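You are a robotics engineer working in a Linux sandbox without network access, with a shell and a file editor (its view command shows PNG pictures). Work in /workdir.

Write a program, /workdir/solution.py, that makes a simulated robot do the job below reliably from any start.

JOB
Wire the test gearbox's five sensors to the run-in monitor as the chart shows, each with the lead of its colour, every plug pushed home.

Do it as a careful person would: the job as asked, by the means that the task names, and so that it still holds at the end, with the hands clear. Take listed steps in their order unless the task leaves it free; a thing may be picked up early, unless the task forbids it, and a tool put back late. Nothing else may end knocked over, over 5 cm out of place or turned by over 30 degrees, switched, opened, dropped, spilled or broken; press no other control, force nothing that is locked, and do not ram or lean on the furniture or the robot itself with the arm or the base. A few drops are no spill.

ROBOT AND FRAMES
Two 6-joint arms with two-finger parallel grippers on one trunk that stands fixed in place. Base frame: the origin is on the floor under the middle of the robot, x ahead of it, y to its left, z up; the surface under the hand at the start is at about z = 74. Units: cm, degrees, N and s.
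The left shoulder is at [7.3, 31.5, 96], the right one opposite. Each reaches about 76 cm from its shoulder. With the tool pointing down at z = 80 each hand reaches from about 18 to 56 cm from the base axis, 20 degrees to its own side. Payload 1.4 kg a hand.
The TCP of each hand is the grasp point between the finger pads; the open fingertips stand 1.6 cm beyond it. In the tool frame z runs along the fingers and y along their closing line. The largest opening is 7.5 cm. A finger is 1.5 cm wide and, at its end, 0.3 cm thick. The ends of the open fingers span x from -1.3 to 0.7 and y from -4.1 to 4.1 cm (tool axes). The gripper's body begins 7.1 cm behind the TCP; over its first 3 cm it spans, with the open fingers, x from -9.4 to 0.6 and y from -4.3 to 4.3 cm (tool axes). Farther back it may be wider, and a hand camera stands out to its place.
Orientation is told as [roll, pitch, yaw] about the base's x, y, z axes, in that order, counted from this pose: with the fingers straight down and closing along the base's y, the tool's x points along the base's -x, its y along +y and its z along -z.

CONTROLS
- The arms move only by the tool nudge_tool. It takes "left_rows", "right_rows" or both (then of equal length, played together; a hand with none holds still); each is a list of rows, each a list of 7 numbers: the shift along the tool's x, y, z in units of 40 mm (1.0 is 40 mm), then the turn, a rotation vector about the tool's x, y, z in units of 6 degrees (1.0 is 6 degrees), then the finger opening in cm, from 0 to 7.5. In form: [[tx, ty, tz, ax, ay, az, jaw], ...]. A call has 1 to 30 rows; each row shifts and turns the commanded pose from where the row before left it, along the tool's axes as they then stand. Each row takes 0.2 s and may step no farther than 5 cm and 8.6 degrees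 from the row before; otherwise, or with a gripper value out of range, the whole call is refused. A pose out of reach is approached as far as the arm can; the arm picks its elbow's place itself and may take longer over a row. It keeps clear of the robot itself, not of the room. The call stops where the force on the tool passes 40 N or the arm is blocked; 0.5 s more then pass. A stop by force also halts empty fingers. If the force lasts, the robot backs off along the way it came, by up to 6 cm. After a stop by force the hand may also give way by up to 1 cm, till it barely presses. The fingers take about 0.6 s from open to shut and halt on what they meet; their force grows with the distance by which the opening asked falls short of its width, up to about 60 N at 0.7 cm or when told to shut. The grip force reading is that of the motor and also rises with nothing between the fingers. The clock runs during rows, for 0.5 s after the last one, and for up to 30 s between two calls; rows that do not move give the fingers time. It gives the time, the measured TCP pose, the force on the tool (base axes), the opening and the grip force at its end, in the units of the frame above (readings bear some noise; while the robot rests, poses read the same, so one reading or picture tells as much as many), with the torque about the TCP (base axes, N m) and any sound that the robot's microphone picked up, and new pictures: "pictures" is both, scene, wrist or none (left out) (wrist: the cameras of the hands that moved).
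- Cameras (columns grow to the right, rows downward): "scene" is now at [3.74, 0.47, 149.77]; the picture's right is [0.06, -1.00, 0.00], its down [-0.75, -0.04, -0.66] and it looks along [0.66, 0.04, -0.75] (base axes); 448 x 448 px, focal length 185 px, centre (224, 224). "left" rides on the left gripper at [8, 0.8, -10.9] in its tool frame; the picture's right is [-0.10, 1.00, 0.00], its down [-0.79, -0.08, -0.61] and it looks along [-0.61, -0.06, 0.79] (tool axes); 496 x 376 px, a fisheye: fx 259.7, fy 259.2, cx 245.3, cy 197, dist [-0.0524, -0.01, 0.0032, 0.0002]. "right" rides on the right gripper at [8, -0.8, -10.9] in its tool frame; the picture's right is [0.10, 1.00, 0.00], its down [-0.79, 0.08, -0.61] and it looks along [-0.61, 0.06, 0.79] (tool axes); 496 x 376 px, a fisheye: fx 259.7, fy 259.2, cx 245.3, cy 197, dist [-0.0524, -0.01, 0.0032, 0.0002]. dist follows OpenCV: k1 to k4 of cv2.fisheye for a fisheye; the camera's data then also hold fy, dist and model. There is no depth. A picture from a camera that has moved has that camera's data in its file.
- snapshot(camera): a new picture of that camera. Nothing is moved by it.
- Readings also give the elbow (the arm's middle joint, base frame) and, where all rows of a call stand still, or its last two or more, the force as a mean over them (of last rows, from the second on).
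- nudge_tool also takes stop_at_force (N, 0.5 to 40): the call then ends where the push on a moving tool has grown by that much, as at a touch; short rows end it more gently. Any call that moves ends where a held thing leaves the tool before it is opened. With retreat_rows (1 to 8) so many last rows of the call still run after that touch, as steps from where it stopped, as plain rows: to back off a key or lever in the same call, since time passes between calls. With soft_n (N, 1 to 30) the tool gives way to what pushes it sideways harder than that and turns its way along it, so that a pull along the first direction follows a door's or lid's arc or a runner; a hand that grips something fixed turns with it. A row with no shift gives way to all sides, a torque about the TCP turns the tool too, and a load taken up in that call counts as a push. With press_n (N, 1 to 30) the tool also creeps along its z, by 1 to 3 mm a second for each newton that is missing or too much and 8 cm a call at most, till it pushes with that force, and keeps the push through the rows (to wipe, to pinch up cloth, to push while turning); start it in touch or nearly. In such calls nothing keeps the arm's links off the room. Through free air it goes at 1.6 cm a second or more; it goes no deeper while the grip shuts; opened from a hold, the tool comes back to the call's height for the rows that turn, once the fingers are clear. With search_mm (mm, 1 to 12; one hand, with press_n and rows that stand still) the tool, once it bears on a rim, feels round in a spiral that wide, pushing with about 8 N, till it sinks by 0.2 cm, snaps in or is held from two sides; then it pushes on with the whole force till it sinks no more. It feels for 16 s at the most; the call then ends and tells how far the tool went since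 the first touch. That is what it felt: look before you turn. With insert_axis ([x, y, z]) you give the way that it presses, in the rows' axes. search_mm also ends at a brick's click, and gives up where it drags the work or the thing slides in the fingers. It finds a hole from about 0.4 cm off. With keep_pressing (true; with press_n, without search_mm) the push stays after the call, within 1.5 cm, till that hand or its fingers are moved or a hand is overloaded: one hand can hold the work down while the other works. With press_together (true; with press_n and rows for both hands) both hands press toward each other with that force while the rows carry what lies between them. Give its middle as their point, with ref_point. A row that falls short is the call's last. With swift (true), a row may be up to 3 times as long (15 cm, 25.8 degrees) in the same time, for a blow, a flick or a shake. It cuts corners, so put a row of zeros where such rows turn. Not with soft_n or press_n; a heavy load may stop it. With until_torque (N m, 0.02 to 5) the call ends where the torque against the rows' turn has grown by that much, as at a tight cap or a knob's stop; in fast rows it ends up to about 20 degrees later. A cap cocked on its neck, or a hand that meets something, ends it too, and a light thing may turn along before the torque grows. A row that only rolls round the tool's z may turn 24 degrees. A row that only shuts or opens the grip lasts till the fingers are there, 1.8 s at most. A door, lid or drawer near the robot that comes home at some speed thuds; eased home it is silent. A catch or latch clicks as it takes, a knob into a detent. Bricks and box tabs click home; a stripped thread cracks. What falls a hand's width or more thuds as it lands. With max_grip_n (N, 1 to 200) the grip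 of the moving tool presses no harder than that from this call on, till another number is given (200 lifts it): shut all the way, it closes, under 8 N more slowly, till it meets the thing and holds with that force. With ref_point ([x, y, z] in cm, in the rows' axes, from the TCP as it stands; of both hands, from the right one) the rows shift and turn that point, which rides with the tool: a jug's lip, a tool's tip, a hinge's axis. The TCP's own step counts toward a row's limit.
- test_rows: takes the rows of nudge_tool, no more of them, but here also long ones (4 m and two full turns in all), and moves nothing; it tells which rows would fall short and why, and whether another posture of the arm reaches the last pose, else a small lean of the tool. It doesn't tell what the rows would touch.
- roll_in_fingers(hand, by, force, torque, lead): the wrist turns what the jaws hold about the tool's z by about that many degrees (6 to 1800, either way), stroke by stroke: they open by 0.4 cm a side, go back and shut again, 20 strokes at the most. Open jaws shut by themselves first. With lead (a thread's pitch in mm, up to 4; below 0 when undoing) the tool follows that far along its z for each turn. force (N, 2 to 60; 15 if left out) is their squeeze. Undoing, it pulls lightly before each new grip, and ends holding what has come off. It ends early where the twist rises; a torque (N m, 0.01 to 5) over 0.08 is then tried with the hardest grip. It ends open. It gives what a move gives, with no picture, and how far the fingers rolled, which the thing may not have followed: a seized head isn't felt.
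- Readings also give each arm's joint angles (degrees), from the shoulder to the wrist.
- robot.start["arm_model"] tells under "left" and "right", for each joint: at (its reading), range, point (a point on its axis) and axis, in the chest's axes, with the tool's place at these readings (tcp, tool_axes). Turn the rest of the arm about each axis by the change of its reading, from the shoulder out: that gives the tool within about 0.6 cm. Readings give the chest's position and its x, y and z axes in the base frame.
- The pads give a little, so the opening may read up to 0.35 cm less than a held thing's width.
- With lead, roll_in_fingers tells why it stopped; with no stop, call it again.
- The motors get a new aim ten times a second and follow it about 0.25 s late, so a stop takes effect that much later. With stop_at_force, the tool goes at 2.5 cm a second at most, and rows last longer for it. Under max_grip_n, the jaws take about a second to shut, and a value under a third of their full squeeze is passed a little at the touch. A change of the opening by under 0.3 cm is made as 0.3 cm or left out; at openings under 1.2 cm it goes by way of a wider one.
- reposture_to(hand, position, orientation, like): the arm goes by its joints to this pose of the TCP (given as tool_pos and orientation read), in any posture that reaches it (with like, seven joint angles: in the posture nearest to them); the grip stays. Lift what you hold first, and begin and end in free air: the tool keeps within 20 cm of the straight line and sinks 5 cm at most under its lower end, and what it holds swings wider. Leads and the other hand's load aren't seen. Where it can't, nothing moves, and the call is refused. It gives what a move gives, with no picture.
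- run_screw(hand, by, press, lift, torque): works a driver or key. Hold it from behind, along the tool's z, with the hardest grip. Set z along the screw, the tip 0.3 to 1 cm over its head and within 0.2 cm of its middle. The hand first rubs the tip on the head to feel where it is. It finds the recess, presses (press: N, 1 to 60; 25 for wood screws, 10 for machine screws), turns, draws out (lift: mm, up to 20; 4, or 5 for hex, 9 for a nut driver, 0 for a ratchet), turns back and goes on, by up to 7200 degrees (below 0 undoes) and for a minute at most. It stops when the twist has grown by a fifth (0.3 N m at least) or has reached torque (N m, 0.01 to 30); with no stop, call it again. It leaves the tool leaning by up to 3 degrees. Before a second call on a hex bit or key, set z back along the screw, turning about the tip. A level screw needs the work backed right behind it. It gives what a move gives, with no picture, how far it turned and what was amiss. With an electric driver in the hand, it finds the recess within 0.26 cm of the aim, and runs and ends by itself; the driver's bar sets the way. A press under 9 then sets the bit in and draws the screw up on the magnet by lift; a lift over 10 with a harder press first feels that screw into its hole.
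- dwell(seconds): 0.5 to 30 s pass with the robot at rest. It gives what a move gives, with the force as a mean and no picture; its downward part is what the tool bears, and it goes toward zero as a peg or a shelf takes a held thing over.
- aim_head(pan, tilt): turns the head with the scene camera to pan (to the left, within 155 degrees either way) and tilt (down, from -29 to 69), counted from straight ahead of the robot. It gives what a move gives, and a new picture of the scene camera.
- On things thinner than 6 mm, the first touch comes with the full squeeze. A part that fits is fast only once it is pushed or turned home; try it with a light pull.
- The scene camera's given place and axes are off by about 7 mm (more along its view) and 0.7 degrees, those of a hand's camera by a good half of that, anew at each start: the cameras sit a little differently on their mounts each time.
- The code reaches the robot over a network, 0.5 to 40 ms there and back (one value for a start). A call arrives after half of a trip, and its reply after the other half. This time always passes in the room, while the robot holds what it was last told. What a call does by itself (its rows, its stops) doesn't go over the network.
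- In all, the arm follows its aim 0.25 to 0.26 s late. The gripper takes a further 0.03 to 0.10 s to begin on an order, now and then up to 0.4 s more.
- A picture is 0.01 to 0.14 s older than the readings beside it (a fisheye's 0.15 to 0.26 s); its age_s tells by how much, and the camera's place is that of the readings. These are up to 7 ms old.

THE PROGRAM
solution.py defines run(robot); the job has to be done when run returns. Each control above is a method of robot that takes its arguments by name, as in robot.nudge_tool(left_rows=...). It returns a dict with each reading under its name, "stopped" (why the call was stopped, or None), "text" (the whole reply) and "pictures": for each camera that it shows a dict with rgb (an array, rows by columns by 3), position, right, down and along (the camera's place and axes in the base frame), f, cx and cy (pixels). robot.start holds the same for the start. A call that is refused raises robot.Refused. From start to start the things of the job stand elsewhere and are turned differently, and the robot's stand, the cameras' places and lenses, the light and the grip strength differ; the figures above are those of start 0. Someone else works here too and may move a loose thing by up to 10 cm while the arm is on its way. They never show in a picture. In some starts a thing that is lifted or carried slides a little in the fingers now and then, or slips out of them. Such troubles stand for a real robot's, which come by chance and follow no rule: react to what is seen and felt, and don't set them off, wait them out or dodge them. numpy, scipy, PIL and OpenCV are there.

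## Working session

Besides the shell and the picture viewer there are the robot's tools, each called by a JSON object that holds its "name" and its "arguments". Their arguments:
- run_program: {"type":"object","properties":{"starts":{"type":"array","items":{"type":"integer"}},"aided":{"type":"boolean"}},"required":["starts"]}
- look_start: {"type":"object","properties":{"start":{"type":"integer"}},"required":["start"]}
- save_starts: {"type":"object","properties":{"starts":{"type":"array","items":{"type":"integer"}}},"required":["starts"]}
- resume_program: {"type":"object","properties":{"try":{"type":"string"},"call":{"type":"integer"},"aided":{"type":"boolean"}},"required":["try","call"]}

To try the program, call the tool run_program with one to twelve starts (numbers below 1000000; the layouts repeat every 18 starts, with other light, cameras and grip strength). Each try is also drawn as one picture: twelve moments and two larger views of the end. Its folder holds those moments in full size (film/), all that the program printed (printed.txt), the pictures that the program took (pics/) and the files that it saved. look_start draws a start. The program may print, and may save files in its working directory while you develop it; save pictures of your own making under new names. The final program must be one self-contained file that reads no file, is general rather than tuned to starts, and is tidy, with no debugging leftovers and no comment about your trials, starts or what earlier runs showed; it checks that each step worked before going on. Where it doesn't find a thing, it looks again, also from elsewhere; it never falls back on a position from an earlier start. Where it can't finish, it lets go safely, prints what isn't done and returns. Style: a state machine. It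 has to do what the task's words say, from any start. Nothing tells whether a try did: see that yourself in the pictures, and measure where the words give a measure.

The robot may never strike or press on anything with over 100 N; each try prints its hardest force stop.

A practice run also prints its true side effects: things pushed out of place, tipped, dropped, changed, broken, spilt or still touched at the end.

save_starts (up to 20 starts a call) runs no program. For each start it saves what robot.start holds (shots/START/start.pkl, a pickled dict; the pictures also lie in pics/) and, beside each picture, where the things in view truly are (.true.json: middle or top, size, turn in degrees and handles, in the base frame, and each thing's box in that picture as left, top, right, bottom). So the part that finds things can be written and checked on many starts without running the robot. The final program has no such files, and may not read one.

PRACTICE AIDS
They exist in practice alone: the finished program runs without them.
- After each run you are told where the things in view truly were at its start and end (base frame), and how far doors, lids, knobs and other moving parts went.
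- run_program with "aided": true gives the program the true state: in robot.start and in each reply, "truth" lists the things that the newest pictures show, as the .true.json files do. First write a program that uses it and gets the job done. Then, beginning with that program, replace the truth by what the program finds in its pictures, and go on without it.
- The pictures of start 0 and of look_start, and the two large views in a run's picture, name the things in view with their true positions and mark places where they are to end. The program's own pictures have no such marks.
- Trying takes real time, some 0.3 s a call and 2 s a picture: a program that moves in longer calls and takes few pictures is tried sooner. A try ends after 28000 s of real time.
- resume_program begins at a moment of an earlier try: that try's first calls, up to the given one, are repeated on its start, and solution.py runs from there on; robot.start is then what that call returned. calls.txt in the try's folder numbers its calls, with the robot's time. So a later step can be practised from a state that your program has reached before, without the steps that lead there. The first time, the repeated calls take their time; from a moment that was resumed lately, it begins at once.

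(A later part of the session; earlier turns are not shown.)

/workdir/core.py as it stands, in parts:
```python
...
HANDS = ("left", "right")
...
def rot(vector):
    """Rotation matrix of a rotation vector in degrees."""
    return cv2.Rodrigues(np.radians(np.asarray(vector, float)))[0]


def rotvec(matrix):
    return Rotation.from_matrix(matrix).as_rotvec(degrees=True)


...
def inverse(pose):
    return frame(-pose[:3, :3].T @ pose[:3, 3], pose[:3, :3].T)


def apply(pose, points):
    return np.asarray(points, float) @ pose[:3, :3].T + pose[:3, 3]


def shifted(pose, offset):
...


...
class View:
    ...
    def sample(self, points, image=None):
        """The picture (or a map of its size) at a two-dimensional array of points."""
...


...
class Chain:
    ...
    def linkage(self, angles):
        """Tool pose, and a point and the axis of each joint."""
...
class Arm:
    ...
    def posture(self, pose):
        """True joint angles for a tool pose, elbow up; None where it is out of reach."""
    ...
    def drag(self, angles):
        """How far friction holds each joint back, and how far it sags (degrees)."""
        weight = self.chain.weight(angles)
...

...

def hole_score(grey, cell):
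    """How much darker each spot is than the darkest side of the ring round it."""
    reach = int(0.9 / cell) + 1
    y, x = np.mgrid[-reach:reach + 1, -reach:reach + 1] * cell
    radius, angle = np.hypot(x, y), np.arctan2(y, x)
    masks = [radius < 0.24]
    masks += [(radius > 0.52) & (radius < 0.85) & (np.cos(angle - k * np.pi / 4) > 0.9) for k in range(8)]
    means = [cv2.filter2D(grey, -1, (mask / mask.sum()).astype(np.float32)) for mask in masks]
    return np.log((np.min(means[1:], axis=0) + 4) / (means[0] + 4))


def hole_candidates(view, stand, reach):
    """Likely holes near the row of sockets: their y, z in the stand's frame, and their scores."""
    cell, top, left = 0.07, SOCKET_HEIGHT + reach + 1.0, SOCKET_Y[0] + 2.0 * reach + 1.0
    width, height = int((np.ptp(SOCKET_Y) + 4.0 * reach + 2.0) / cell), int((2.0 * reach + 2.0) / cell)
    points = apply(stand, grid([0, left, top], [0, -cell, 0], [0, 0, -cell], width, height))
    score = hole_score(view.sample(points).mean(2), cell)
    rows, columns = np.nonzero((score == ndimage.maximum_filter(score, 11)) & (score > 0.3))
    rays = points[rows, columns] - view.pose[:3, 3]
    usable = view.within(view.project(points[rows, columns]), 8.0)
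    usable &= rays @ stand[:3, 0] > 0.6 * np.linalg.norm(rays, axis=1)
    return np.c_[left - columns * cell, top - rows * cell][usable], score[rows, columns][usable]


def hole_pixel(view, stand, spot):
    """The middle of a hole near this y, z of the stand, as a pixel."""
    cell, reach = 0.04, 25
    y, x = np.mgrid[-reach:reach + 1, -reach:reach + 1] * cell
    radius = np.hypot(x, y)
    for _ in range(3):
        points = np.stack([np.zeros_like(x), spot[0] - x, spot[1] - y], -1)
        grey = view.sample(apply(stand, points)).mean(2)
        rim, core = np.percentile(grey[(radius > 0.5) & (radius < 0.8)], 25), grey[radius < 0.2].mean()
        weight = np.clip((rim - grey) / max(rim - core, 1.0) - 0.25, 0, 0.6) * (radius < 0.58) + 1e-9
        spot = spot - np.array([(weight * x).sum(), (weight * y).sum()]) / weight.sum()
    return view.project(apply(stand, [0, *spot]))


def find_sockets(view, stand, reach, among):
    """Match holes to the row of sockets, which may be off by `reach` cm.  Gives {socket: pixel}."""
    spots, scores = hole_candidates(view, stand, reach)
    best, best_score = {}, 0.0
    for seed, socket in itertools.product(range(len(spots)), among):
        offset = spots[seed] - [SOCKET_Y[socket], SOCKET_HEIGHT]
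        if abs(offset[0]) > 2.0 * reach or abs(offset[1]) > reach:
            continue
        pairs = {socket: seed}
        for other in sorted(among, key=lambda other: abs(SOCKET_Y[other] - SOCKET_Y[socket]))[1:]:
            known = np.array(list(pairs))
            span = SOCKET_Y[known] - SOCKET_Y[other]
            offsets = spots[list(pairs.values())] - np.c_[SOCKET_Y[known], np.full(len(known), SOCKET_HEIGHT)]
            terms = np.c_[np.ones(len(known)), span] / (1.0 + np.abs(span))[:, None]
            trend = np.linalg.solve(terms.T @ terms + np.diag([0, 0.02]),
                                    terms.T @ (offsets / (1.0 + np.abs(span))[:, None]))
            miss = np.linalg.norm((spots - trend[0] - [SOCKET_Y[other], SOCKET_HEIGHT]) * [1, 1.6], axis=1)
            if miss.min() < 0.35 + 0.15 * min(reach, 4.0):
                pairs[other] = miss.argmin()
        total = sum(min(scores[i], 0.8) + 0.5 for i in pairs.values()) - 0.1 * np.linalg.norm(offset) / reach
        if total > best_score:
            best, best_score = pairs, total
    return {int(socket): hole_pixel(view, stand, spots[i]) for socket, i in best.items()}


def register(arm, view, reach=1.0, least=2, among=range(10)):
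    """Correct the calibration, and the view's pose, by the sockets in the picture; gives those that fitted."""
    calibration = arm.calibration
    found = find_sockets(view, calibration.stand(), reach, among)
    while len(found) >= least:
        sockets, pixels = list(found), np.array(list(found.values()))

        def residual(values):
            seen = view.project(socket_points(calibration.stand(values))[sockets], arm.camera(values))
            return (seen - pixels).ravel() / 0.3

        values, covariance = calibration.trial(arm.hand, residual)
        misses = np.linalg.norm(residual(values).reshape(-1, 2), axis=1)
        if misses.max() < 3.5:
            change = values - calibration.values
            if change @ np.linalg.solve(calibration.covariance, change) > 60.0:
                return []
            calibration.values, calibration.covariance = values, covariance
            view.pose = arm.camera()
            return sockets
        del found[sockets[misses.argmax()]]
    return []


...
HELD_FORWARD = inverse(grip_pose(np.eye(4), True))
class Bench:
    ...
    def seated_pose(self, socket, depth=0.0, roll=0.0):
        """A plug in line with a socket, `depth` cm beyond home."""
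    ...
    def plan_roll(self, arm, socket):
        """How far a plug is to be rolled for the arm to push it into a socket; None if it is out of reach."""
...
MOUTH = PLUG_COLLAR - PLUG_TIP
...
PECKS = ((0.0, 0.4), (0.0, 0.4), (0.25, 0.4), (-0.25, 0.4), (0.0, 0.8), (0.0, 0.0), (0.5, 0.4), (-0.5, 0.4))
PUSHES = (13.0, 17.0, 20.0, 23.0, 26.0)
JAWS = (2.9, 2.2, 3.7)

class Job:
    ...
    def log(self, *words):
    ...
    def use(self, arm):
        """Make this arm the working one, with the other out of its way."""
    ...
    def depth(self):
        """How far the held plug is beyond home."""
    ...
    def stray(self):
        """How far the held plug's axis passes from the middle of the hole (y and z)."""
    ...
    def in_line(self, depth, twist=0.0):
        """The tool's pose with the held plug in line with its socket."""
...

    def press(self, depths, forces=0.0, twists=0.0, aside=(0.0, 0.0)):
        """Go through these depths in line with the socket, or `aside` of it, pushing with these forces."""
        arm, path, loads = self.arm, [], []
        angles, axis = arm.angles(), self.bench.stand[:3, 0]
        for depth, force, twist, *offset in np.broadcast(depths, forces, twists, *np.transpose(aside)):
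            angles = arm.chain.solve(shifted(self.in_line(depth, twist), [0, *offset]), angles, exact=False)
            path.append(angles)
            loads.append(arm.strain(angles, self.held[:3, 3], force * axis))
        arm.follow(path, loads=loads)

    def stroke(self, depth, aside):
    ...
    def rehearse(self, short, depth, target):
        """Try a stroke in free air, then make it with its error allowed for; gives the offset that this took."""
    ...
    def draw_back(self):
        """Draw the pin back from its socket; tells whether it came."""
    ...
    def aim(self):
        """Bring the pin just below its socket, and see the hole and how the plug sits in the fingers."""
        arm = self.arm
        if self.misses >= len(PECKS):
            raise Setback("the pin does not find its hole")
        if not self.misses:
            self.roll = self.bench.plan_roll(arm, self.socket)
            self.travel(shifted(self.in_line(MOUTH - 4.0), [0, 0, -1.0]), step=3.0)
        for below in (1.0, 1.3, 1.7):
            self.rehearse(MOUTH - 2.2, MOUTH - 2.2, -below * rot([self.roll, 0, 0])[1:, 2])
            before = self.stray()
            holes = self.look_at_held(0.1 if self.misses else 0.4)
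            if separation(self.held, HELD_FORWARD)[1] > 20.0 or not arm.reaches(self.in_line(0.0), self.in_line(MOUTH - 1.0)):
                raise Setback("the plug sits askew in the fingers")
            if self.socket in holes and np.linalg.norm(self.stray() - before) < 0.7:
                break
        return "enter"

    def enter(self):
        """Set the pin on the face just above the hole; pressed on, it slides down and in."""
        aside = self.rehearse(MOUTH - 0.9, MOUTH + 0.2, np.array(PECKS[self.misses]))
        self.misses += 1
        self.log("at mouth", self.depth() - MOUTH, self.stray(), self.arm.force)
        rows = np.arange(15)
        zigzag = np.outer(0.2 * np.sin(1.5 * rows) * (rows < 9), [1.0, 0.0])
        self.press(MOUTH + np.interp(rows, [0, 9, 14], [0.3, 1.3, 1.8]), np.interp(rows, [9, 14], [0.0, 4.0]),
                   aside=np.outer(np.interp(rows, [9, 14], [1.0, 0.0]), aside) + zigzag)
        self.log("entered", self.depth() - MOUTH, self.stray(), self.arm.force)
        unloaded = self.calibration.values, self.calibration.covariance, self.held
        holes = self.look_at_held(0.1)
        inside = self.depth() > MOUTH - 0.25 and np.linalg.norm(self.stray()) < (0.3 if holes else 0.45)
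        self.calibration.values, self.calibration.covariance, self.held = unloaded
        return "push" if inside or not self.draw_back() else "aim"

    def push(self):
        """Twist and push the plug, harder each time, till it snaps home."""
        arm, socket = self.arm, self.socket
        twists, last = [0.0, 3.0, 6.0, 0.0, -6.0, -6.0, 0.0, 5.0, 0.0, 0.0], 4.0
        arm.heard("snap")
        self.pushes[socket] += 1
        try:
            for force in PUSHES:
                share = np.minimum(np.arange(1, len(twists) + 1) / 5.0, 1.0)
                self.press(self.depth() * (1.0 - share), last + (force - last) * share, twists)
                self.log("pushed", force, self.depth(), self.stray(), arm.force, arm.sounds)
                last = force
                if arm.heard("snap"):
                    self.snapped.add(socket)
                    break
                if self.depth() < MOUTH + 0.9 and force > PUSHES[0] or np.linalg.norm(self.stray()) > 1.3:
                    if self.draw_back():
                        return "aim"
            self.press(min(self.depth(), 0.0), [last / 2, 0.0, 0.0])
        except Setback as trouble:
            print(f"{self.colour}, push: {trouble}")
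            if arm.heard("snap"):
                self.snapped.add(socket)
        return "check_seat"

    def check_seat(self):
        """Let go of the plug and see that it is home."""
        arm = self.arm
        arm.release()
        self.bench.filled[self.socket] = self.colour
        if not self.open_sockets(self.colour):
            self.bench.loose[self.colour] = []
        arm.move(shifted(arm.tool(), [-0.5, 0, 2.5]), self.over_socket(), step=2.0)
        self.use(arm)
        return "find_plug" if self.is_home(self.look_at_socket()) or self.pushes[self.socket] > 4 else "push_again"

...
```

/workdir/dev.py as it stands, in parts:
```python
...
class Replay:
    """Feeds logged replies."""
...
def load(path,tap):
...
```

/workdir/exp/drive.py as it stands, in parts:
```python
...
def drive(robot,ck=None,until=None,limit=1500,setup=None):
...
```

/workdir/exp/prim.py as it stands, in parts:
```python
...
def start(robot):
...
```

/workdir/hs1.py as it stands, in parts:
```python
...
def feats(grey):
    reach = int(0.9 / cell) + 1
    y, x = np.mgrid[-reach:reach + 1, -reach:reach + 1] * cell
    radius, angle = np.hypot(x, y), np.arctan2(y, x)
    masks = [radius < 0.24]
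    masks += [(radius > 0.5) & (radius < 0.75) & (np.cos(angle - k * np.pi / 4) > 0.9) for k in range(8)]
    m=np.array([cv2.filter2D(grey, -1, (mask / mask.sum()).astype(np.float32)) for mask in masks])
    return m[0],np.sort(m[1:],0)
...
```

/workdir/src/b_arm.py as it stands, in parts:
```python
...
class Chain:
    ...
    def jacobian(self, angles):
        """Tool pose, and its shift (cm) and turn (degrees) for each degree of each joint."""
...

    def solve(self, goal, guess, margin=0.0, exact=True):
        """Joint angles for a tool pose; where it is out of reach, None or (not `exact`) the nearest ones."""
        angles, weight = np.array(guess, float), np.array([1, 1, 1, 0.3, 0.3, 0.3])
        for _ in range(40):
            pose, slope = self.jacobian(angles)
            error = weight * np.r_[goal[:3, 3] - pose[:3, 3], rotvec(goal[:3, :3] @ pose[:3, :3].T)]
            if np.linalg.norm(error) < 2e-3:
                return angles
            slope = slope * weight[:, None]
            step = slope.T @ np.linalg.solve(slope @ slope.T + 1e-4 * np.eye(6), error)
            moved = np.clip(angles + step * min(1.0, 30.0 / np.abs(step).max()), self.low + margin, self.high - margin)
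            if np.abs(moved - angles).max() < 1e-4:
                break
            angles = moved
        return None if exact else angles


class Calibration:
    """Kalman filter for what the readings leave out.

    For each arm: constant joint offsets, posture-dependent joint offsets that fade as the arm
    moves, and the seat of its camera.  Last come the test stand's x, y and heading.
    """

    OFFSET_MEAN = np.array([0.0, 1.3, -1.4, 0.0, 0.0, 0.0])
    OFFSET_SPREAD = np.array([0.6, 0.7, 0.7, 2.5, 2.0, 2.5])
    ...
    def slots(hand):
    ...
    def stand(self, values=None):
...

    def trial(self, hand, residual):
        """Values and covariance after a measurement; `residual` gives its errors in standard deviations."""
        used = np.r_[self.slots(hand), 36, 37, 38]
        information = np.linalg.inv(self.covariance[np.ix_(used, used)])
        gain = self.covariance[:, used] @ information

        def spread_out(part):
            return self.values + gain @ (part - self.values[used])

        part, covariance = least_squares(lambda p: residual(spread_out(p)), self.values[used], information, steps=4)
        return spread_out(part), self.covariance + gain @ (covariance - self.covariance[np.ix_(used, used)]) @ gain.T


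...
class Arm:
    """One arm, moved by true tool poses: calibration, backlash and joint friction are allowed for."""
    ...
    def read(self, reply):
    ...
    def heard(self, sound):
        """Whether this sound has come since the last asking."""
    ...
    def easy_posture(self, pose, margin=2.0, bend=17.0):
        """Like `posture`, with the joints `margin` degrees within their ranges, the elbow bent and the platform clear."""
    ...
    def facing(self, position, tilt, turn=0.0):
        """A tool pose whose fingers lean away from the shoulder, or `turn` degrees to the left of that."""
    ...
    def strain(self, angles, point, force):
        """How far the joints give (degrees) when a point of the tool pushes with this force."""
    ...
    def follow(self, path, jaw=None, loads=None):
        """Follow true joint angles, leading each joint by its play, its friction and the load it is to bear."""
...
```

View /workdir/v/m.png

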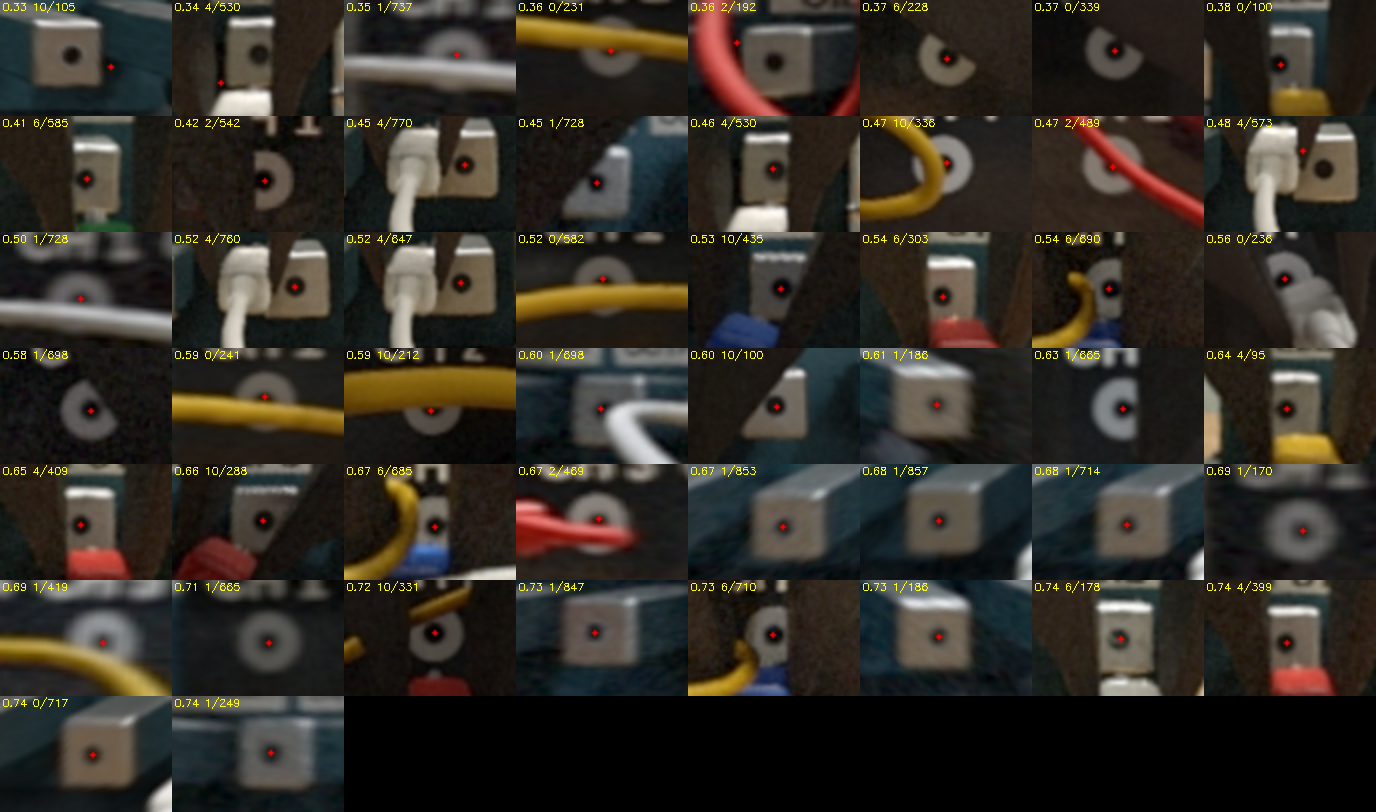

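```bash
cd /workdir && python - <<'E'
import re
def sub(f,a,b):
    s=open('src/'+f).read(); assert s.count(a)==1,(f,a,s.count(a)); open('src/'+f,'w').write(s.replace(a,b))
sub('c_stand.py','''def hole_score(grey, cell):
    """How much darker each spot is than the darkest side of the ring round it."""''','''def hole_score(grey, cell):
    """How much darker each spot is than the two darkest sides of the ring round it."""''')
sub('c_stand.py','(radius > 0.52) & (radius < 0.85)','(radius > 0.5) & (radius < 0.75)')
sub('c_stand.py','np.log((np.min(means[1:], axis=0) + 4) / (means[0] + 4))','np.log((np.sort(means[1:], axis=0)[:2].mean(0) + 0.15) / (means[0] + 0.15))')
sub('c_stand.py','hole_score(view.sample(points).mean(2), cell)','hole_score(view.sample(points).mean(2) / np.percentile(view.rgb.mean(2), 85), cell)')
sub('c_stand.py','& (score > 0.3))','& (score > 0.4))')
sub('c_stand.py','(radius < 0.58)','(radius < 0.52)')
sub('c_stand.py','- 0.1 * np.linalg.norm(offset) / reach','- 0.2 * np.linalg.norm(offset) / reach')
sub('c_stand.py','change) > 60.0:','change) > min(10.0 + 15.0 * len(sockets), 60.0):')
sub('b_arm.py','''    def trial(self''','''    def doubt(self, hand):
        """What was expected has not been seen: trust this arm's joint offsets less."""
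        offsets = self.slots(hand)[:6]
        self.covariance[offsets, offsets] += (1.5 * self.DRIFT_SPREAD) ** 2

    def trial(self''')
s=open('src/b_arm.py').read()
a=s.index('    def solve(self'); b=s.index('class Calibration')
s=s[:a]+'''    def solve(self, goal, guess, exact=True):
        """Joint angles for a tool pose; where it is out of reach, None or (not `exact`) the nearest ones."""
        low, high = np.maximum(self.low, [-999, -999, 9.0, -999, -999, -999]), self.high
        angles, weight = np.clip(guess, low, high), np.array([1, 1, 1, 0.3, 0.3, 0.3])
        best, least = angles, np.inf
        for _ in range(40):
            pose, slope = self.jacobian(angles)
            error = weight * np.r_[goal[:3, 3] - pose[:3, 3], rotvec(goal[:3, :3] @ pose[:3, :3].T)]
            size = np.linalg.norm(error)
            if size < 2e-3:
                return angles
            if size < least:
                best, least = angles, size
            slope = slope * weight[:, None]
            for _ in range(3):
                step = slope.T @ np.linalg.solve(slope @ slope.T + (1e-5 + 1e-3 * size) * np.eye(6), error)
                stuck = (angles <= low) & (step < 0) | (angles >= high) & (step > 0)
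                if not stuck.any():
                    break
                slope = slope * ~stuck
            moved = np.clip(angles + step * min(1.0, 30.0 / max(np.abs(step).max(), 1e-9)), low, high)
            if np.abs(moved - angles).max() < 1e-3 * size:
                break
            angles = moved
        return None if exact else best


'''+s[b:]
open('src/b_arm.py','w').write(s)

sub('g_job.py','''    def press(self, depths, forces=0.0, twists=0.0, aside=(0.0, 0.0)):
        """Go through these depths in line with the socket, or `aside` of it, pushing with these forces."""
        arm, path, loads = self.arm, [], []
        angles, axis = arm.angles(), self.bench.stand[:3, 0]
        for depth, force, twist, *offset in np.broadcast(depths, forces, twists, *np.transpose(aside)):
            angles = arm.chain.solve(shifted(self.in_line(depth, twist), [0, *offset]), angles, exact=False)
            path.append(angles)
            loads.append(arm.strain(angles, self.held[:3, 3], force * axis))
        arm.follow(path, loads=loads)
''','''    def press(self, depths, forces=0.0, lifts=0.0, twists=0.0, aside=(0.0, 0.0)):
        """Go through these depths in line with the socket, or `aside` of it, pushing and lifting with these forces."""
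        arm, path, loads = self.arm, [], []
        angles = arm.angles()
        for depth, force, lift, twist, *offset in np.broadcast(depths, forces, lifts, twists, *np.transpose(aside)):
            angles = arm.chain.solve(shifted(self.in_line(depth, twist), [0, *offset]), angles, exact=False)
            path.append(angles)
            loads.append(arm.strain(angles, self.held[:3, 3], self.bench.stand[:3, :3] @ [force, 0.0, lift]))
        arm.follow(path, loads=loads)

    def pulse(self, force):
        """Push or pull once with this force, twisting and rocking the plug so that it does not wedge."""
        way = np.sign(force)
        self.press(min(self.depth() + 0.7 * way, 0.1), np.maximum(PULSE_SHARES * abs(force), 3.5) * way,
                   PULSE_LIFTS, -self.arm.side * PULSE_TWISTS)
''')
sub('g_job.py','''PUSHES = (13.0, 17.0, 20.0, 23.0, 26.0)
''','''PULSE_SHARES = np.array([0.4, 0.75, 1.0, 1.0, 1.0, 1.0, 1.0, 1.0, 1.0, 1.0, 0.6, 0.0])
PULSE_LIFTS = np.array([0.0, 0.0, 1.5, 3.0, 3.0, 0.0, -2.0, -2.0, 1.0, 1.0, 0.0, 0.0])
PULSE_TWISTS = np.array([0.0, 2.0, 6.0, 10.0, 6.0, 0.0, 4.0, 9.0, 5.0, 0.0, 0.0, 0.0])
''')
s=open('src/g_job.py').read()
a=s.index('    def push(self)'); b=s.index('    def check_seat')
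s=s[:a]+'''    def push(self):
        """Push the plug in pulses, harder whenever it stays where it was, till it snaps home."""
        arm, socket, force = self.arm, self.socket, 10.0
        arm.heard("snap")
        self.pushes[socket] += 1
        try:
            while force < 23.0 and "snap" not in arm.sounds:
                before = self.depth()
                self.pulse(force)
                self.log("pushed", force, self.depth(), self.stray(), arm.force, arm.sounds)
                force += 3.0 if self.depth() < before + 0.5 else 1.0
                if self.depth() < MOUTH + 0.8 and force > 14.0 or np.linalg.norm(self.stray()) > 1.3:
                    if self.draw_back():
                        return "aim"
            self.press(min(self.depth(), 0.0), [1.0, 0.0])
        except Setback as trouble:
            print(f"{self.colour}, push: {trouble}")
        if arm.heard("snap"):
            self.snapped.add(socket)
        return "check_seat"

'''+s[b:]
open('src/g_job.py','w').write(s)
sub('g_job.py','''        for force in PUSHES:
            rows = np.arange(12)''','''        for force in (13.0, 17.0, 20.0, 23.0, 26.0):
            rows = np.arange(12)''')
sub('g_job.py','''        unloaded = self.calibration.values, self.calibration.covariance, self.held
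''','''        if self.depth() > MOUTH + 0.9 and np.linalg.norm(self.stray()) < 0.5:
            return "push"
        unloaded = self.calibration.values, self.calibration.covariance, self.held
''')
sub('g_job.py','''        for below in (1.0, 1.3, 1.7):
            self.rehearse(MOUTH - 2.2, MOUTH - 2.2, -below * rot([self.roll, 0, 0])[1:, 2])''','''        for offset in SIGHTINGS:
            self.rehearse(MOUTH - 2.2, MOUTH - 2.2, rot([self.roll, 0, 0])[1:, 1:] @ offset)''')
sub('g_job.py','''            if self.socket in holes and np.linalg.norm(self.stray() - before) < 0.7:
                break
''','''            if self.socket in holes and np.linalg.norm(self.stray() - before) < 0.7:
                break
            if not holes:
                self.calibration.doubt(arm.hand)
''')
sub('g_job.py','''PECKS =''','''SIGHTINGS = ((0.0, -1.0), (0.45, -1.3), (-0.45, -1.3), (0.0, -1.9))
PECKS =''')
E
./build.sh; grep -n "margin" src/*.py | grep solve; cat > ik1.py <<'E'
import sys; sys.path[:0]=['/workdir','/workdir/exp']
from core import *
from dev import *
import importlib.util,time
sp=importlib.util.spec_from_file_location('old','final_solution.py'); old=importlib.util.module_from_spec(sp); sp.loader.exec_module(old)
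r=Replay('runs/031_start0',0); rng=np.random.default_rng(0)
for hand in HANDS:
    a=Arm(r,hand,Calibration(),[]); o=old.Arm(r,hand,old.Calibration(),[]); T=[0,0]; C={}
    for i in range(1500):
        p=[rng.uniform(25,60),a.side*rng.uniform(-30,60),rng.choice([75.5,80,90,100,140])]
        pose=a.facing(p,rng.choice([5,20,45,45,45]) if p[2]<130 else 105,rng.uniform(-100,100) if p[2]<130 else 0)
        t=time.time(); x=a.easy_posture(pose); T[0]+=time.time()-t; t=time.time(); y=o.easy_posture(pose); T[1]+=time.time()-t
        k=(x is None,y is None,x is not None and y is not None and np.abs(x-y).max()>.5); C[k]=C.get(k,0)+1
    print(hand,C,T)
E
python ik1.py; ls runs/031_start0/ck | grep -E "aim" ; ls runs/031_start6/ck | grep aim;  ls runs/031_start4/ck | grep aim | head -20
```

```text
left {(True, True, False): 510, (False, False, np.False_): 990} [2.5525126457214355, 3.7456812858581543]
right {(True, True, False): 504, (False, False, np.False_): 995, (False, True, False): 1} [2.9607973098754883, 4.0039496421813965]
0095_aim.pkl
0106_aim.pkl
0132_aim.pkl
0184_aim.pkl
0225_aim.pkl
0237_aim.pkl
0247_aim.pkl
0257_aim.pkl
0267_aim.pkl
0277_aim.pkl
0287_aim.pkl
0297_aim.pkl
0307_aim.pkl
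0323_aim.pkl
0335_aim.pkl
0542_aim.pkl
0577_aim.pkl
0628_aim.pkl
0701_aim.pkl
0750_aim.pkl
0792_aim.pkl
0841_aim.pkl
0090_aim.pkl
0123_aim.pkl
0173_aim.pkl
0212_aim.pkl
0224_aim.pkl
0234_aim.pkl
0298_aim.pkl
0329_aim.pkl
0380_aim.pkl
0471_aim.pkl
0535_aim.pkl
0580_aim.pkl
0636_aim.pkl
0680_aim.pkl
0691_aim.pkl
0701_aim.pkl
0711_aim.pkl
0090_aim.pkl
0117_aim.pkl
0180_aim.pkl
0224_aim.pkl
0288_aim.pkl
0315_aim.pkl
0364_aim.pkl
0394_aim.pkl
0405_aim.pkl
0525_aim.pkl
0544_aim.pkl
0556_aim.pkl
0574_aim.pkl
0592_aim.pkl
0612_aim.pkl
0630_aim.pkl
0648_aim.pkl
0666_aim.pkl
0742_aim.pkl
0761_aim.pkl
```

```bash
cd /workdir && cat > exp/e19.py <<'E'
from core import *
import core
from drive import *
CASES={'031_start0/ck/0132_aim.pkl':(7,3,9,1,5,2,8,6,4,1,3,9),'031_start0/ck/0542_aim.pkl':(2,8,1,5,3,6,2,8,1,5,3,6)}
def run(robot):
    ck=list(CASES)[int(robot.start['time']>float(open('/workdir/exp/T').read()))]
    def setup(job):
        arm=job.arm
        for socket in CASES[ck]:
            job.socket=socket; job.misses=0; st='aim'; n=job.robot.n; job.snapped.clear()
            try:
                while st!='check_seat': job.state=st; st=getattr(job,st)()
                job.log('TRY',socket,job.misses,socket in job.snapped,job.robot.n-n)
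                job.use(arm)
                for f in (13,17,20,23,26):
                    rows=np.arange(12)
                    job.press(np.interp(rows, [0, 11], [0.0, MOUTH - 2.0]), np.interp(rows, [0, 3, 6], [-5.0, -f, 0.0]))
                    job.log('out',f,job.depth()-MOUTH,arm.force,arm.sounds,arm.width); arm.sounds=''
                    if job.depth()<MOUTH-0.5: break
            except Setback as e:
                job.log('SETBACK',e); job.draw_back(); job.use(arm)
        job.state=None
    drive(robot,ck=ck,setup=setup)
E
grep -E "^ *(132|542)\b" runs/031_start0/calls.txt | cut -c1-100; echo 600 > exp/T; cat > solution.py <<'E'
import sys
sys.path[:0]=['/workdir','/workdir/exp']
from e19 import run
E
```

```text
132 213.3 s nudge_tool
542 918.0 s nudge_tool
```

{"name": "resume_program", "arguments": {"try": "031_start0", "call": 132, "aided": true}}

```text
start 0: the program ran to its end; ended at 627 s after 165 calls; force stops 0; side effects: rig yellow lead a is still touched; picture: runs/032_start0/film.png
truly, at the start (base frame, cm): yellow lead middle [55.6, -32.2, 74.3]; yellow plug middle [37.6, -28.8, 74.7], turned -81.0 degrees; yellow plug middle [38.4, -33.5, 74.7], turned -81.0 degrees; red lead middle [65.4, 47.9, 74.3]; red plug middle [47.8, 51.6, 74.7], turned -94.0 degrees; red plug middle [47.4, 46.8, 74.7], turned -94.0 degrees; blue lead middle [52.2, -49.5, 74.3]; blue plug middle [35.9, -41.8, 74.7], turned -108.0 degrees; blue plug middle [34.4, -46.4, 74.7], turned -108.0 degrees; green lead middle [52.2, 36.1, 74.3]; green plug middle [35.5, 40.1, 74.7], turned -109.0 degrees; green plug middle [33.9, 35.6, 74.7], turned -109.0 degrees; white lead middle [54.3, 56.7, 74.3]; white plug middle [36.5, 59.9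, 74.7], turned -92.0 degrees; white plug middle [36.3, 55.1, 74.7], turned -92.0 degrees
truly, at the end (base frame, cm): yellow lead middle [38.2, 2.3, 77.0]; yellow plug middle [43.2, -23.5, 77.8], turned 88.0 degrees; red lead middle [65.4, 47.9, 74.3]; red plug middle [47.8, 51.6, 74.7], turned -94.0 degrees; red plug middle [47.4, 46.8, 74.7], turned -94.0 degrees; blue lead middle [52.2, -49.5, 74.3]; blue plug middle [35.9, -41.8, 74.7], turned -108.0 degrees; blue plug middle [34.4, -46.4, 74.7], turned -108.0 degrees; green lead middle [52.2, 36.1, 74.3]; green plug middle [35.5, 40.1, 74.7], turned -109.0 degrees; green plug middle [33.9, 35.6, 74.7], turned -109.0 degrees; white lead middle [54.3, 56.7, 74.3]; white plug middle [36.5, 59.9, 74.7], turned -92.0 degrees; white plug middle [36.3, 55.1, 74.7], turned -92.0 degrees
297 END None 1 {'yellow': 1, 'red': 0, 'blue': 0, 'green': 0, 'white': 0, None: 0} 297 calls 0 s 4 cpu
```

{"name": "resume_program", "arguments": {"try": "031_start0", "call": 542, "aided": true}}

```text
start 0: the program ran to its end; ended at 1484 s after 248 calls; force stops 1, the hardest at 40 N; side effects: rig blue lead a is still touched; picture: runs/033_start0/film.png
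truly, at the start (base frame, cm): yellow lead middle [55.6, -32.2, 74.3]; yellow plug middle [37.6, -28.8, 74.7], turned -81.0 degrees; yellow plug middle [38.4, -33.5, 74.7], turned -81.0 degrees; red lead middle [65.4, 47.9, 74.3]; red plug middle [47.8, 51.6, 74.7], turned -94.0 degrees; red plug middle [47.4, 46.8, 74.7], turned -94.0 degrees; blue lead middle [52.2, -49.5, 74.3]; blue plug middle [35.9, -41.8, 74.7], turned -108.0 degrees; blue plug middle [34.4, -46.4, 74.7], turned -108.0 degrees; green lead middle [52.2, 36.1, 74.3]; green plug middle [35.5, 40.1, 74.7], turned -109.0 degrees; green plug middle [33.9, 35.6, 74.7], turned -109.0 degrees; white lead middle [54.3, 56.7, 74.3]; white plug middle [36.5, 59.9, 74.7], turned -92.0 degrees; white plug middle [36.3, 55.1, 74.7], turned -92.0 degrees
truly, at the end (base frame, cm): yellow lead middle [38.3, 6.6, 76.7]; yellow plug middle [48.0, -13.4, 79.0], turned -128.0 degrees; yellow plug middle [48.0, 27.8, 79.0], turned -90.0 degrees; red lead middle [65.4, 47.9, 74.3]; red plug middle [47.8, 51.6, 74.7], turned -94.0 degrees; red plug middle [47.4, 46.8, 74.7], turned -94.0 degrees; blue lead middle [27.3, -8.5, 58.1]; blue plug middle [43.1, -8.4, 78.4], turned 90.0 degrees; blue plug middle [26.8, -7.9, 28.1], turned -100.0 degrees; green lead middle [52.2, 36.1, 74.3]; green plug middle [35.5, 40.1, 74.7], turned -109.0 degrees; green plug middle [33.9, 35.6, 74.7], turned -109.0 degrees; white lead middle [41.0, 24.5, 77.1]; white plug middle [48.0, 6.0, 79.0], turned -90.0 degrees; white plug middle [33.2, 48.5, 74.7], turned 26.0 degrees
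790 END None 4 {'yellow': 1, 'red': 0, 'blue': 8, 'green': 0, 'white': 4, None: 0} 790 calls 0 s 8 cpu
```

```bash
cd /workdir && for r in 032 033; do grep -E "pushed|TRY|SETB|!!|entered" runs/${r}_start0/dev.txt | cut -c1-110; done
```

```text
140 entered 1.67 [0.13 0.28] [-8.8  4.7  2.2]
141 pushed 10.00 -0.70 [-0.08  0.22] [-5.6  6.3  0.8] 
142 pushed 11.00 -0.15 [0.06 0.32] [-6.6  4.   0.3] snap
143 TRY 7 1 True 11
153 entered 0.87 [0.14 0.26] [-17.3   3.8   9.9]
156 pushed 10.00 -1.99 [0.19 0.16] [-11.9   2.9   6.5] 
157 pushed 13.00 -1.92 [0.15 0.21] [-11.9   3.1   7.1] 
158 pushed 16.00 -1.79 [0.07 0.15] [-10.    3.5   5.7] 
159 pushed 19.00 -1.69 [0.02 0.16] [-12.2   3.3   6.9] 
160 pushed 22.00 -1.53 [0.07 0.18] [-10.4   2.4   4.1] 
161 TRY 3 1 False 16
178 entered 1.38 [0.06 0.25] [-9.8  6.   3.8]
179 pushed 10.00 -1.12 [-0.12  0.32] [-6.8  7.4  2. ] 
180 pushed 13.00 -0.65 [-0.19  0.43] [-7.2  6.5  2.9] snap
181 TRY 9 1 True 19
192 entered 1.25 [-0.26 -0.03] [-13.    2.3   6.5]
193 pushed 10.00 -1.48 [-0.18 -0.05] [-10.6   1.5   7.5] 
194 pushed 13.00 -0.96 [-0.18  0.02] [-6.9  1.9  1.9] 
195 pushed 14.00 -0.54 [-0.15  0.03] [-8.4  2.   3.5] snap
196 TRY 1 1 True 12
205 entered 1.49 [0.03 0.08] [-8.7  3.6  2.8]
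206 pushed 10.00 -1.03 [-0.14  0.04] [-5.1  3.6  0.4] 
207 pushed 13.00 -0.51 [-0.2  0. ] [-6.2  5.1  2. ] snap
208 TRY 5 1 True 11
220 entered 1.52 [0.05 0.08] [-14.    1.8   7.8]
221 pushed 10.00 -0.62 [-0.06  0.04] [-7.6  2.7  2.9] 
222 pushed 11.00 -0.43 [-0.11 -0.02] [-12.5   4.1   6.4] snap
223 TRY 2 1 True 11
232 entered 1.63 [0.03 0.22] [-10.3   8.4   3.2]
233 pushed 10.00 -0.32 [-0.06  0.24] [-4.6  5.9 -0.1] snap
234 TRY 8 1 True 10
244 entered 1.64 [0.05 0.12] [-8.3  5.7  1.8]
245 pushed 10.00 -0.59 [-0.08  0.1 ] [-3.6  4.7  1. ] 
246 pushed 11.00 -0.22 [-0.04  0.11] [-7.1  5.1  2.1] snap
247 TRY 6 1 True 11
257 entered 1.37 [0.09 0.04] [-12.9   2.8   6.9]
258 pushed 10.00 -0.96 [-0.15  0.  ] [-5.9  2.7  2.8] 
259 pushed 11.00 -0.58 [0.05 0.03] [-7.6  3.9  3.9] snap
260 TRY 4 1 True 11
269 entered 1.32 [0.02 0.01] [-17.8   0.7  10.2]
270 pushed 10.00 -1.15 [-0.11 -0.08] [-11.6   1.4   6.7] 
271 pushed 11.00 -0.68 [-0.1  -0.02] [-8.6  1.5  3.2] snap
272 TRY 1 1 True 11
281 entered 1.41 [0.08 0.1 ] [-12.    2.6   6.9]
282 pushed 10.00 -0.71 [-0.06  0.1 ] [-5.8  1.8  2.9] 
283 pushed 11.00 -0.50 [-0.14 -0.02] [-13.8   4.9   8.9] snap
284 TRY 3 1 True 11
293 entered 1.69 [0.14 0.27] [-7.2  1.3  2.7]
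294 pushed 10.00 -0.23 [0.02 0.29] [-4.2  5.5  0.6] snap
295 TRY 9 1 True 10
297 !! END None 1 {'yellow': 1, 'red': 0, 'blue': 0, 'green': 0, 'white': 0, None: 0} 297 calls 0 s 4 cpu
550 entered 1.11 [-0.27  0.17] [-10.4  -7.2   2.7]
551 pushed 10.00 -1.46 [0.04 0.02] [-5.8 -6.4  1. ] 
552 pushed 13.00 -0.41 [0.01 0.08] [-3.8 -5.6 -0.8] snap
553 TRY 2 1 True 11
562 entered 1.56 [-0.2   0.08] [-7.3 -1.7  2.6]
563 pushed 10.00 -0.91 [0.02 0.04] [-6.9 -2.2  1.6] 
564 pushed 11.00 -0.31 [0.12 0.02] [-4.4 -1.3 -1. ] snap
565 TRY 8 1 True 11
586 entered -0.15 [ 0.52 -0.2 ] [-11.9  -7.7   3. ]
608 entered 1.01 [-0.38  0.07] [-9.3 -5.7  3.1]
609 pushed 10.00 -1.63 [-0.07 -0.01] [-7.3 -7.9  2.1] 
610 pushed 13.00 -1.29 [-0.09  0.02] [-6.6 -6.8  0.9] 
611 pushed 16.00 -0.87 [-0.07  0.08] [-6.2 -7.6  1. ] 
612 pushed 19.00 -0.80 [-0.16  0.12] [-7.8 -7.7  1.5] 
613 pushed 22.00 -0.78 [-0.17  0.13] [-7.6 -7.6  1.9] 
614 TRY 1 2 False 48
617 SETBACK stopped in row 6 (right hand): the arm was blocked; the commanded pose is now the measured one
627 entered 1.38 [-0.27  0.07] [-12.3  -4.3   5.8]
628 pushed 10.00 -1.18 [ 0.07 -0.02] [-4.8 -2.9  0.3] thud
629 pushed 13.00 -0.58 [ 0.09 -0.02] [-5.6 -2.6  1.3] thudsnap
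630 TRY 5 1 True 11
639 entered 1.35 [-0.21  0.08] [-8.4 -5.   3. ]
640 pushed 10.00 -1.54 [-0.15 -0.07] [-7.1 -3.8  1.4] 
641 pushed 13.00 -1.50 [-0.09 -0.02] [-6.7 -4.6  1.3] 
642 pushed 16.00 -0.74 [-0.08  0.08] [-3.4 -3.6  1.6] 
643 pushed 17.00 -0.53 [-0.01  0.04] [-6.3 -3.8  1.8] snap
644 TRY 3 1 True 13
654 entered 1.48 [-0.24 -0.01] [-12.4  -3.3   5.3]
655 pushed 10.00 -0.94 [-0.03  0.01] [-4.1 -2.2 -0.2] 
656 pushed 11.00 -0.44 [ 0.07 -0.01] [-4.5 -2.7  0.3] snap
657 TRY 6 1 True 11
666 entered 1.37 [-0.28  0.1 ] [-10.9  -6.4   3.6]
667 pushed 10.00 -1.17 [-0.08 -0.01] [-6.4 -7.5  2.3] 
668 pushed 13.00 -0.55 [-0.11  0.03] [-5.  -5.7  0.8] snap
669 TRY 2 1 True 11
686 entered 1.42 [-0.27  0.04] [-11.8  -2.5   5.9]
687 pushed 10.00 -0.85 [ 0.06 -0.05] [-6.8 -2.2  3.5] 
688 pushed 11.00 -0.50 [-0.09 -0.05] [-11.3  -2.2   5.6] snap
689 TRY 8 1 True 19
698 entered 2.33 [1.22 0.83] [-1.5  0.1  0. ]
708 entered -0.32 [ 0.87 -0.62] [-13.1  -7.4   2.9]
726 entered 1.34 [-0.32  0.09] [-11.8  -8.6   3. ]
727 pushed 10.00 -1.37 [-0.07 -0.04] [-6.9 -7.   1.7] 
728 pushed 13.00 -0.94 [-0.2   0.08] [-5.5 -5.1  1.9] 
729 pushed 16.00 -0.94 [-0.2   0.05] [-7.5 -7.1  2.1] 
730 pushed 19.00 -0.97 [-0.26  0.04] [-5.9 -4.9  2.2] 
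731 pushed 22.00 -0.97 [-0.25  0.03] [-8.5 -5.7  3.3] 
732 TRY 1 3 False 42
745 entered 0.76 [-0.21 -0.08] [-17.7  -5.2   9.2]
748 pushed 10.00 -1.92 [ 0.08 -0.16] [-5.7 -3.   2.8] 
749 pushed 13.00 -1.88 [ 0.11 -0.16] [-8.8 -3.5  4.4] 
750 pushed 16.00 -1.81 [ 0.15 -0.15] [-8.6 -3.2  4.1] 
751 pushed 19.00 -1.73 [ 0.14 -0.14] [-7.8 -3.8  4.7] 
752 pushed 22.00 -1.51 [ 0.   -0.05] [-7.4 -4.4  4.3] 
753 TRY 5 1 False 20
762 entered 1.25 [-0.31 -0.04] [-8.7 -5.6  4.7]
763 pushed 10.00 -1.65 [-0.15 -0.19] [-7.1 -4.7  1.8] 
764 pushed 13.00 -1.61 [-0.08 -0.18] [-7.4 -5.4  2.1] 
765 pushed 16.00 -1.56 [-0.05 -0.17] [-6.8 -5.2  1.6] 
766 pushed 19.00 -0.85 [-0.1  -0.06] [-4.3 -3.7  0.4] 
767 pushed 20.00 -0.45 [-0.14 -0.05] [-5.8 -4.7  1.6] snap
768 TRY 3 1 True 14
785 entered 0.92 [-0.25  0.28] [-19.7  -5.1  13.1]
786 pushed 10.00 -1.48 [-0.05  0.13] [-9.1 -3.4  3.3] 
787 pushed 11.00 -1.36 [0.06 0.07] [-11.7  -4.3   5.7] 
788 pushed 14.00 -0.44 [0.16 0.15] [-2.5 -1.7 -1. ] snap
789 TRY 6 1 True 20
790 !! END None 4 {'yellow': 1, 'red': 0, 'blue': 8, 'green': 0, 'white': 4, None: 0} 790 calls 0 s 8 cpu
```

```bash
cd /workdir && cat > st1.py <<'E'
import sys; sys.path[:0]=['/workdir','/workdir/exp']
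from core import *
from dev import *
r=Replay('runs/031_start0',132); job=load('runs/031_start0/ck/0132_aim.pkl',r)
for arm in job.arms:
  for s in range(10):
    roll=job.bench.plan_roll(arm,s)
    if roll is None: continue
    q=arm.posture(job.bench.seated_pose(s,-1,roll)@inverse(HELD_FORWARD))
    pose,P,A=arm.chain.linkage(q); p=apply(pose,HELD_FORWARD[:3,3])
    J=np.vstack([np.cross(A,p-P).T/100,A.T]); C=J@np.diag(np.radians(arm.COMPLIANCE))@J.T
    K3=np.linalg.inv(C[:3,:3])/100
    K6=np.linalg.inv(C)/100
    fr=np.radians(arm.drag(q)[0])/np.radians(arm.COMPLIANCE)
    print(arm.hand,s,roll,q.round(0),'free-rot Kx',K3[:,0],'Kzz %.1f'%K3[2,2],'locked',K6[:3,0],'moment',K6[3:,0]*100/100,'fric',fr)
E
python st1.py; grep -E "^(15[0-9]|16[01]) " runs/032_start0/dev.txt | cut -c1-200;  grep -E "^(74[0-9]|75[01]|76[0-9]) " runs/033_start0/dev.txt | cut -c1-200
```

```text
left 0 -0.0 [  5.  20. 140. -24.  92.   2.] free-rot Kx [ 8.98 -0.25 -9.67] Kzz 12.4 locked [20.52 -0.96 -4.79] moment [0.19 3.78 0.06] fric [0.56 1.51 1.21 0.17 0.13 0.14]
left 1 -0.0 [ 14.  21. 138. -23.  99.   9.] free-rot Kx [ 8.47 -0.53 -8.97] Kzz 11.6 locked [20.02 -3.08 -4.45] moment [0.62 3.73 0.29] fric [0.56 1.54 1.22 0.17 0.14 0.14]
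left 2 -0.0 [ 23.  23. 133. -19. 106.  16.] free-rot Kx [ 7.49 -0.73 -7.66] Kzz 10.0 locked [19.05 -5.28 -3.8 ] moment [1.06 3.65 0.55] fric [0.56 1.61 1.22 0.17 0.14 0.14]
left 3 -0.0 [ 32.  27. 126. -14. 111.  23.] free-rot Kx [ 6.33 -0.84 -6.11] Kzz 8.1 locked [17.77 -7.52 -3.02] moment [1.52 3.54 0.83] fric [0.56 1.72 1.22 0.16 0.15 0.14]
left 4 -0.0 [ 39.  32. 117.  -7. 116.  29.] free-rot Kx [ 5.24 -0.88 -4.7 ] Kzz 6.5 locked [16.56 -9.8  -2.26] moment [2.   3.45 1.14] fric [0.56 1.86 1.23 0.16 0.16 0.14]
left 5 -0.0 [ 48.  42.  97.   7. 121.  37.] free-rot Kx [ 3.89 -0.87 -3.  ] Kzz 4.4 locked [ 15.85 -14.79  -1.17] moment [3.06 3.62 1.86] fric [0.56 2.13 1.24 0.16 0.16 0.14]
left 6 -0.0 [ 52.  50.  82.  16. 123.  41.] free-rot Kx [ 3.32 -0.86 -2.31] Kzz 3.6 locked [ 17.38 -20.78  -0.43] moment [4.33 4.25 2.74] fric [0.56 2.3  1.25 0.15 0.17 0.14]
left 7 -0.0 [ 56.  60.  61.  28. 125.  45.] free-rot Kx [ 2.86 -0.84 -1.78] Kzz 2.9 locked [ 25.07 -38.63   1.22] moment [8.12 6.73 5.38] fric [0.56 2.48 1.26 0.15 0.17 0.14]
left 8 -10.0 [ 57.  65.  53.  26. 121.  50.] free-rot Kx [ 2.83 -1.28 -1.83] Kzz 2.8 locked [ 33.92 -55.38   1.89] moment [11.46  8.96  6.2 ] fric [0.56 2.58 1.26 0.16 0.16 0.14]
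left 9 -20.0 [ 59.  72.  43.  24. 118.  55.] free-rot Kx [ 2.93 -1.88 -1.93] Kzz 2.7 locked [  59.08 -102.7     2.81] moment [20.23 14.8   9.11] fric [0.56 2.67 1.27 0.17 0.15 0.14]
right 1 20.0 [ 57.  68.  50.  21. 118.  56.] free-rot Kx [ 3.09  1.87 -2.07] Kzz 2.9 locked [41.55 66.69  0.94] moment [-13.05  10.19  -6.08] fric [0.56 2.63 1.27 0.17 0.15 0.14]
right 2 10.0 [ 56.  62.  60.  23. 122.  51.] free-rot Kx [ 2.97  1.25 -1.96] Kzz 3.0 locked [27.8  41.66  0.89] moment [-8.57  7.17 -4.77] fric [0.56 2.52 1.26 0.16 0.16 0.14]
right 3 0.0 [ 54.  56.  69.  25. 126.  46.] free-rot Kx [ 3.    0.78 -1.94] Kzz 3.1 locked [21.51 29.9   0.46] moment [-6.26  5.6  -4.25] fric [0.56 2.41 1.25 0.15 0.17 0.14]
right 4 0.0 [ 50.  46.  89.  13. 124.  41.] free-rot Kx [ 3.54  0.78 -2.57] Kzz 3.9 locked [16.55 17.63 -0.77] moment [-3.66  3.94 -2.39] fric [0.56 2.22 1.25 0.15 0.17 0.14]
right 5 0.0 [ 42.  34. 112.  -2. 119.  34.] free-rot Kx [ 4.75  0.76 -4.06] Kzz 5.7 locked [15.98 10.95 -1.92] moment [-2.24  3.42 -1.39] fric [0.56 1.93 1.23 0.16 0.16 0.14]
right 6 0.0 [ 36.  29. 122.  -9. 115.  28.] free-rot Kx [ 5.69  0.73 -5.29] Kzz 7.2 locked [16.85  8.64 -2.63] moment [-1.76  3.44 -1.07] fric [0.56 1.78 1.23 0.16 0.16 0.14]
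right 7 0.0 [ 29.  24. 130. -15. 111.  22.] free-rot Kx [ 6.81  0.65 -6.78] Kzz 9.0 locked [18.    6.55 -3.42] moment [-1.32  3.52 -0.8 ] fric [0.56 1.65 1.22 0.16 0.15 0.14]
right 8 0.0 [ 21.  21. 137. -20. 105.  16.] free-rot Kx [ 8.    0.49 -8.38] Kzz 11.0 locked [19.13  4.47 -4.24] moment [-0.9   3.6  -0.55] fric [0.56 1.55 1.22 0.17 0.14 0.14]
right 9 0.0 [ 12.  19. 141. -24.  99.   9.] free-rot Kx [ 9.    0.25 -9.76] Kzz 12.7 locked [19.94  2.38 -4.93] moment [-0.48  3.64 -0.31] fric [0.56 1.49 1.21 0.17 0.14 0.14]
150 held [2,3,4,5,6,7] 1.40 0.80 [-0.05 -0.   -0.04] -1.22 -2.24 [ 0.01 -1.02]  T [43.1, 11.6, 77.8]/-63/89 [48.0, 27.8, 79.0]/-180/90
151 rehearsed -0.99 [-0.13  0.42]
152 at mouth -0.01 [0.04 0.26] [-3.1  0.6  0.5]
153 entered 0.87 [0.14 0.26] [-17.3   3.8   9.9]
155 held [1,2,4,5,6] 1.40 0.78 [-0.03  0.01  0.07] 3.72 0.66 [0.01 0.04]  T [46.0, 11.6, 79.2]/-99/86 [48.0, 27.8, 79.0]/-180/90
156 pushed 10.00 -1.99 [0.19 0.16] [-11.9   2.9   6.5] 
157 pushed 13.00 -1.92 [0.15 0.21] [-11.9   3.1   7.1] 
158 pushed 16.00 -1.79 [0.07 0.15] [-10.    3.5   5.7] 
159 pushed 19.00 -1.69 [0.02 0.16] [-12.2   3.3   6.9] 
160 pushed 22.00 -1.53 [0.07 0.18] [-10.4   2.4   4.1] 
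161 TRY 3 1 False 16
742 held [8,6,5,3] 1.37 0.87 [ 0.08  0.   -0.02] 0.20 -2.43 [ 0.75 -1.01]  T [43.1, -2.3, 78.1]/1/92 [25.8, -2.6, 27.9]/-184/32
743 rehearsed -1.09 [0.14 0.01]
744 at mouth -0.30 [-0.02 -0.05] [-2.9 -1.6  0.6]
745 entered 0.76 [-0.21 -0.08] [-17.7  -5.2   9.2]
747 held [8,6,2] 1.37 0.72 [0.02 0.01 0.01] -0.69 0.65 [-0.05 -0.15]  T [46.2, -3.1, 78.9]/2/91 [26.2, -3.0, 31.1]/-215/33
748 pushed 10.00 -1.92 [ 0.08 -0.16] [-5.7 -3.   2.8] 
749 pushed 13.00 -1.88 [ 0.11 -0.16] [-8.8 -3.5  4.4] 
750 pushed 16.00 -1.81 [ 0.15 -0.15] [-8.6 -3.2  4.1] 
751 pushed 19.00 -1.73 [ 0.14 -0.14] [-7.8 -3.8  4.7] 
760 rehearsed -1.49 [ 0.11 -0.29]
761 at mouth -0.41 [-0.18  0.35] [-2.7 -4.7  0.2]
762 entered 1.25 [-0.31 -0.04] [-8.7 -5.6  4.7]
763 pushed 10.00 -1.65 [-0.15 -0.19] [-7.1 -4.7  1.8] 
764 pushed 13.00 -1.61 [-0.08 -0.18] [-7.4 -5.4  2.1] 
765 pushed 16.00 -1.56 [-0.05 -0.17] [-6.8 -5.2  1.6] 
766 pushed 19.00 -0.85 [-0.1  -0.06] [-4.3 -3.7  0.4] 
767 pushed 20.00 -0.45 [-0.14 -0.05] [-5.8 -4.7  1.6] snap
768 TRY 3 1 True 14
769 out 13 -2.55 [ 1.1  4.1 -2.4] pop 1.37
```

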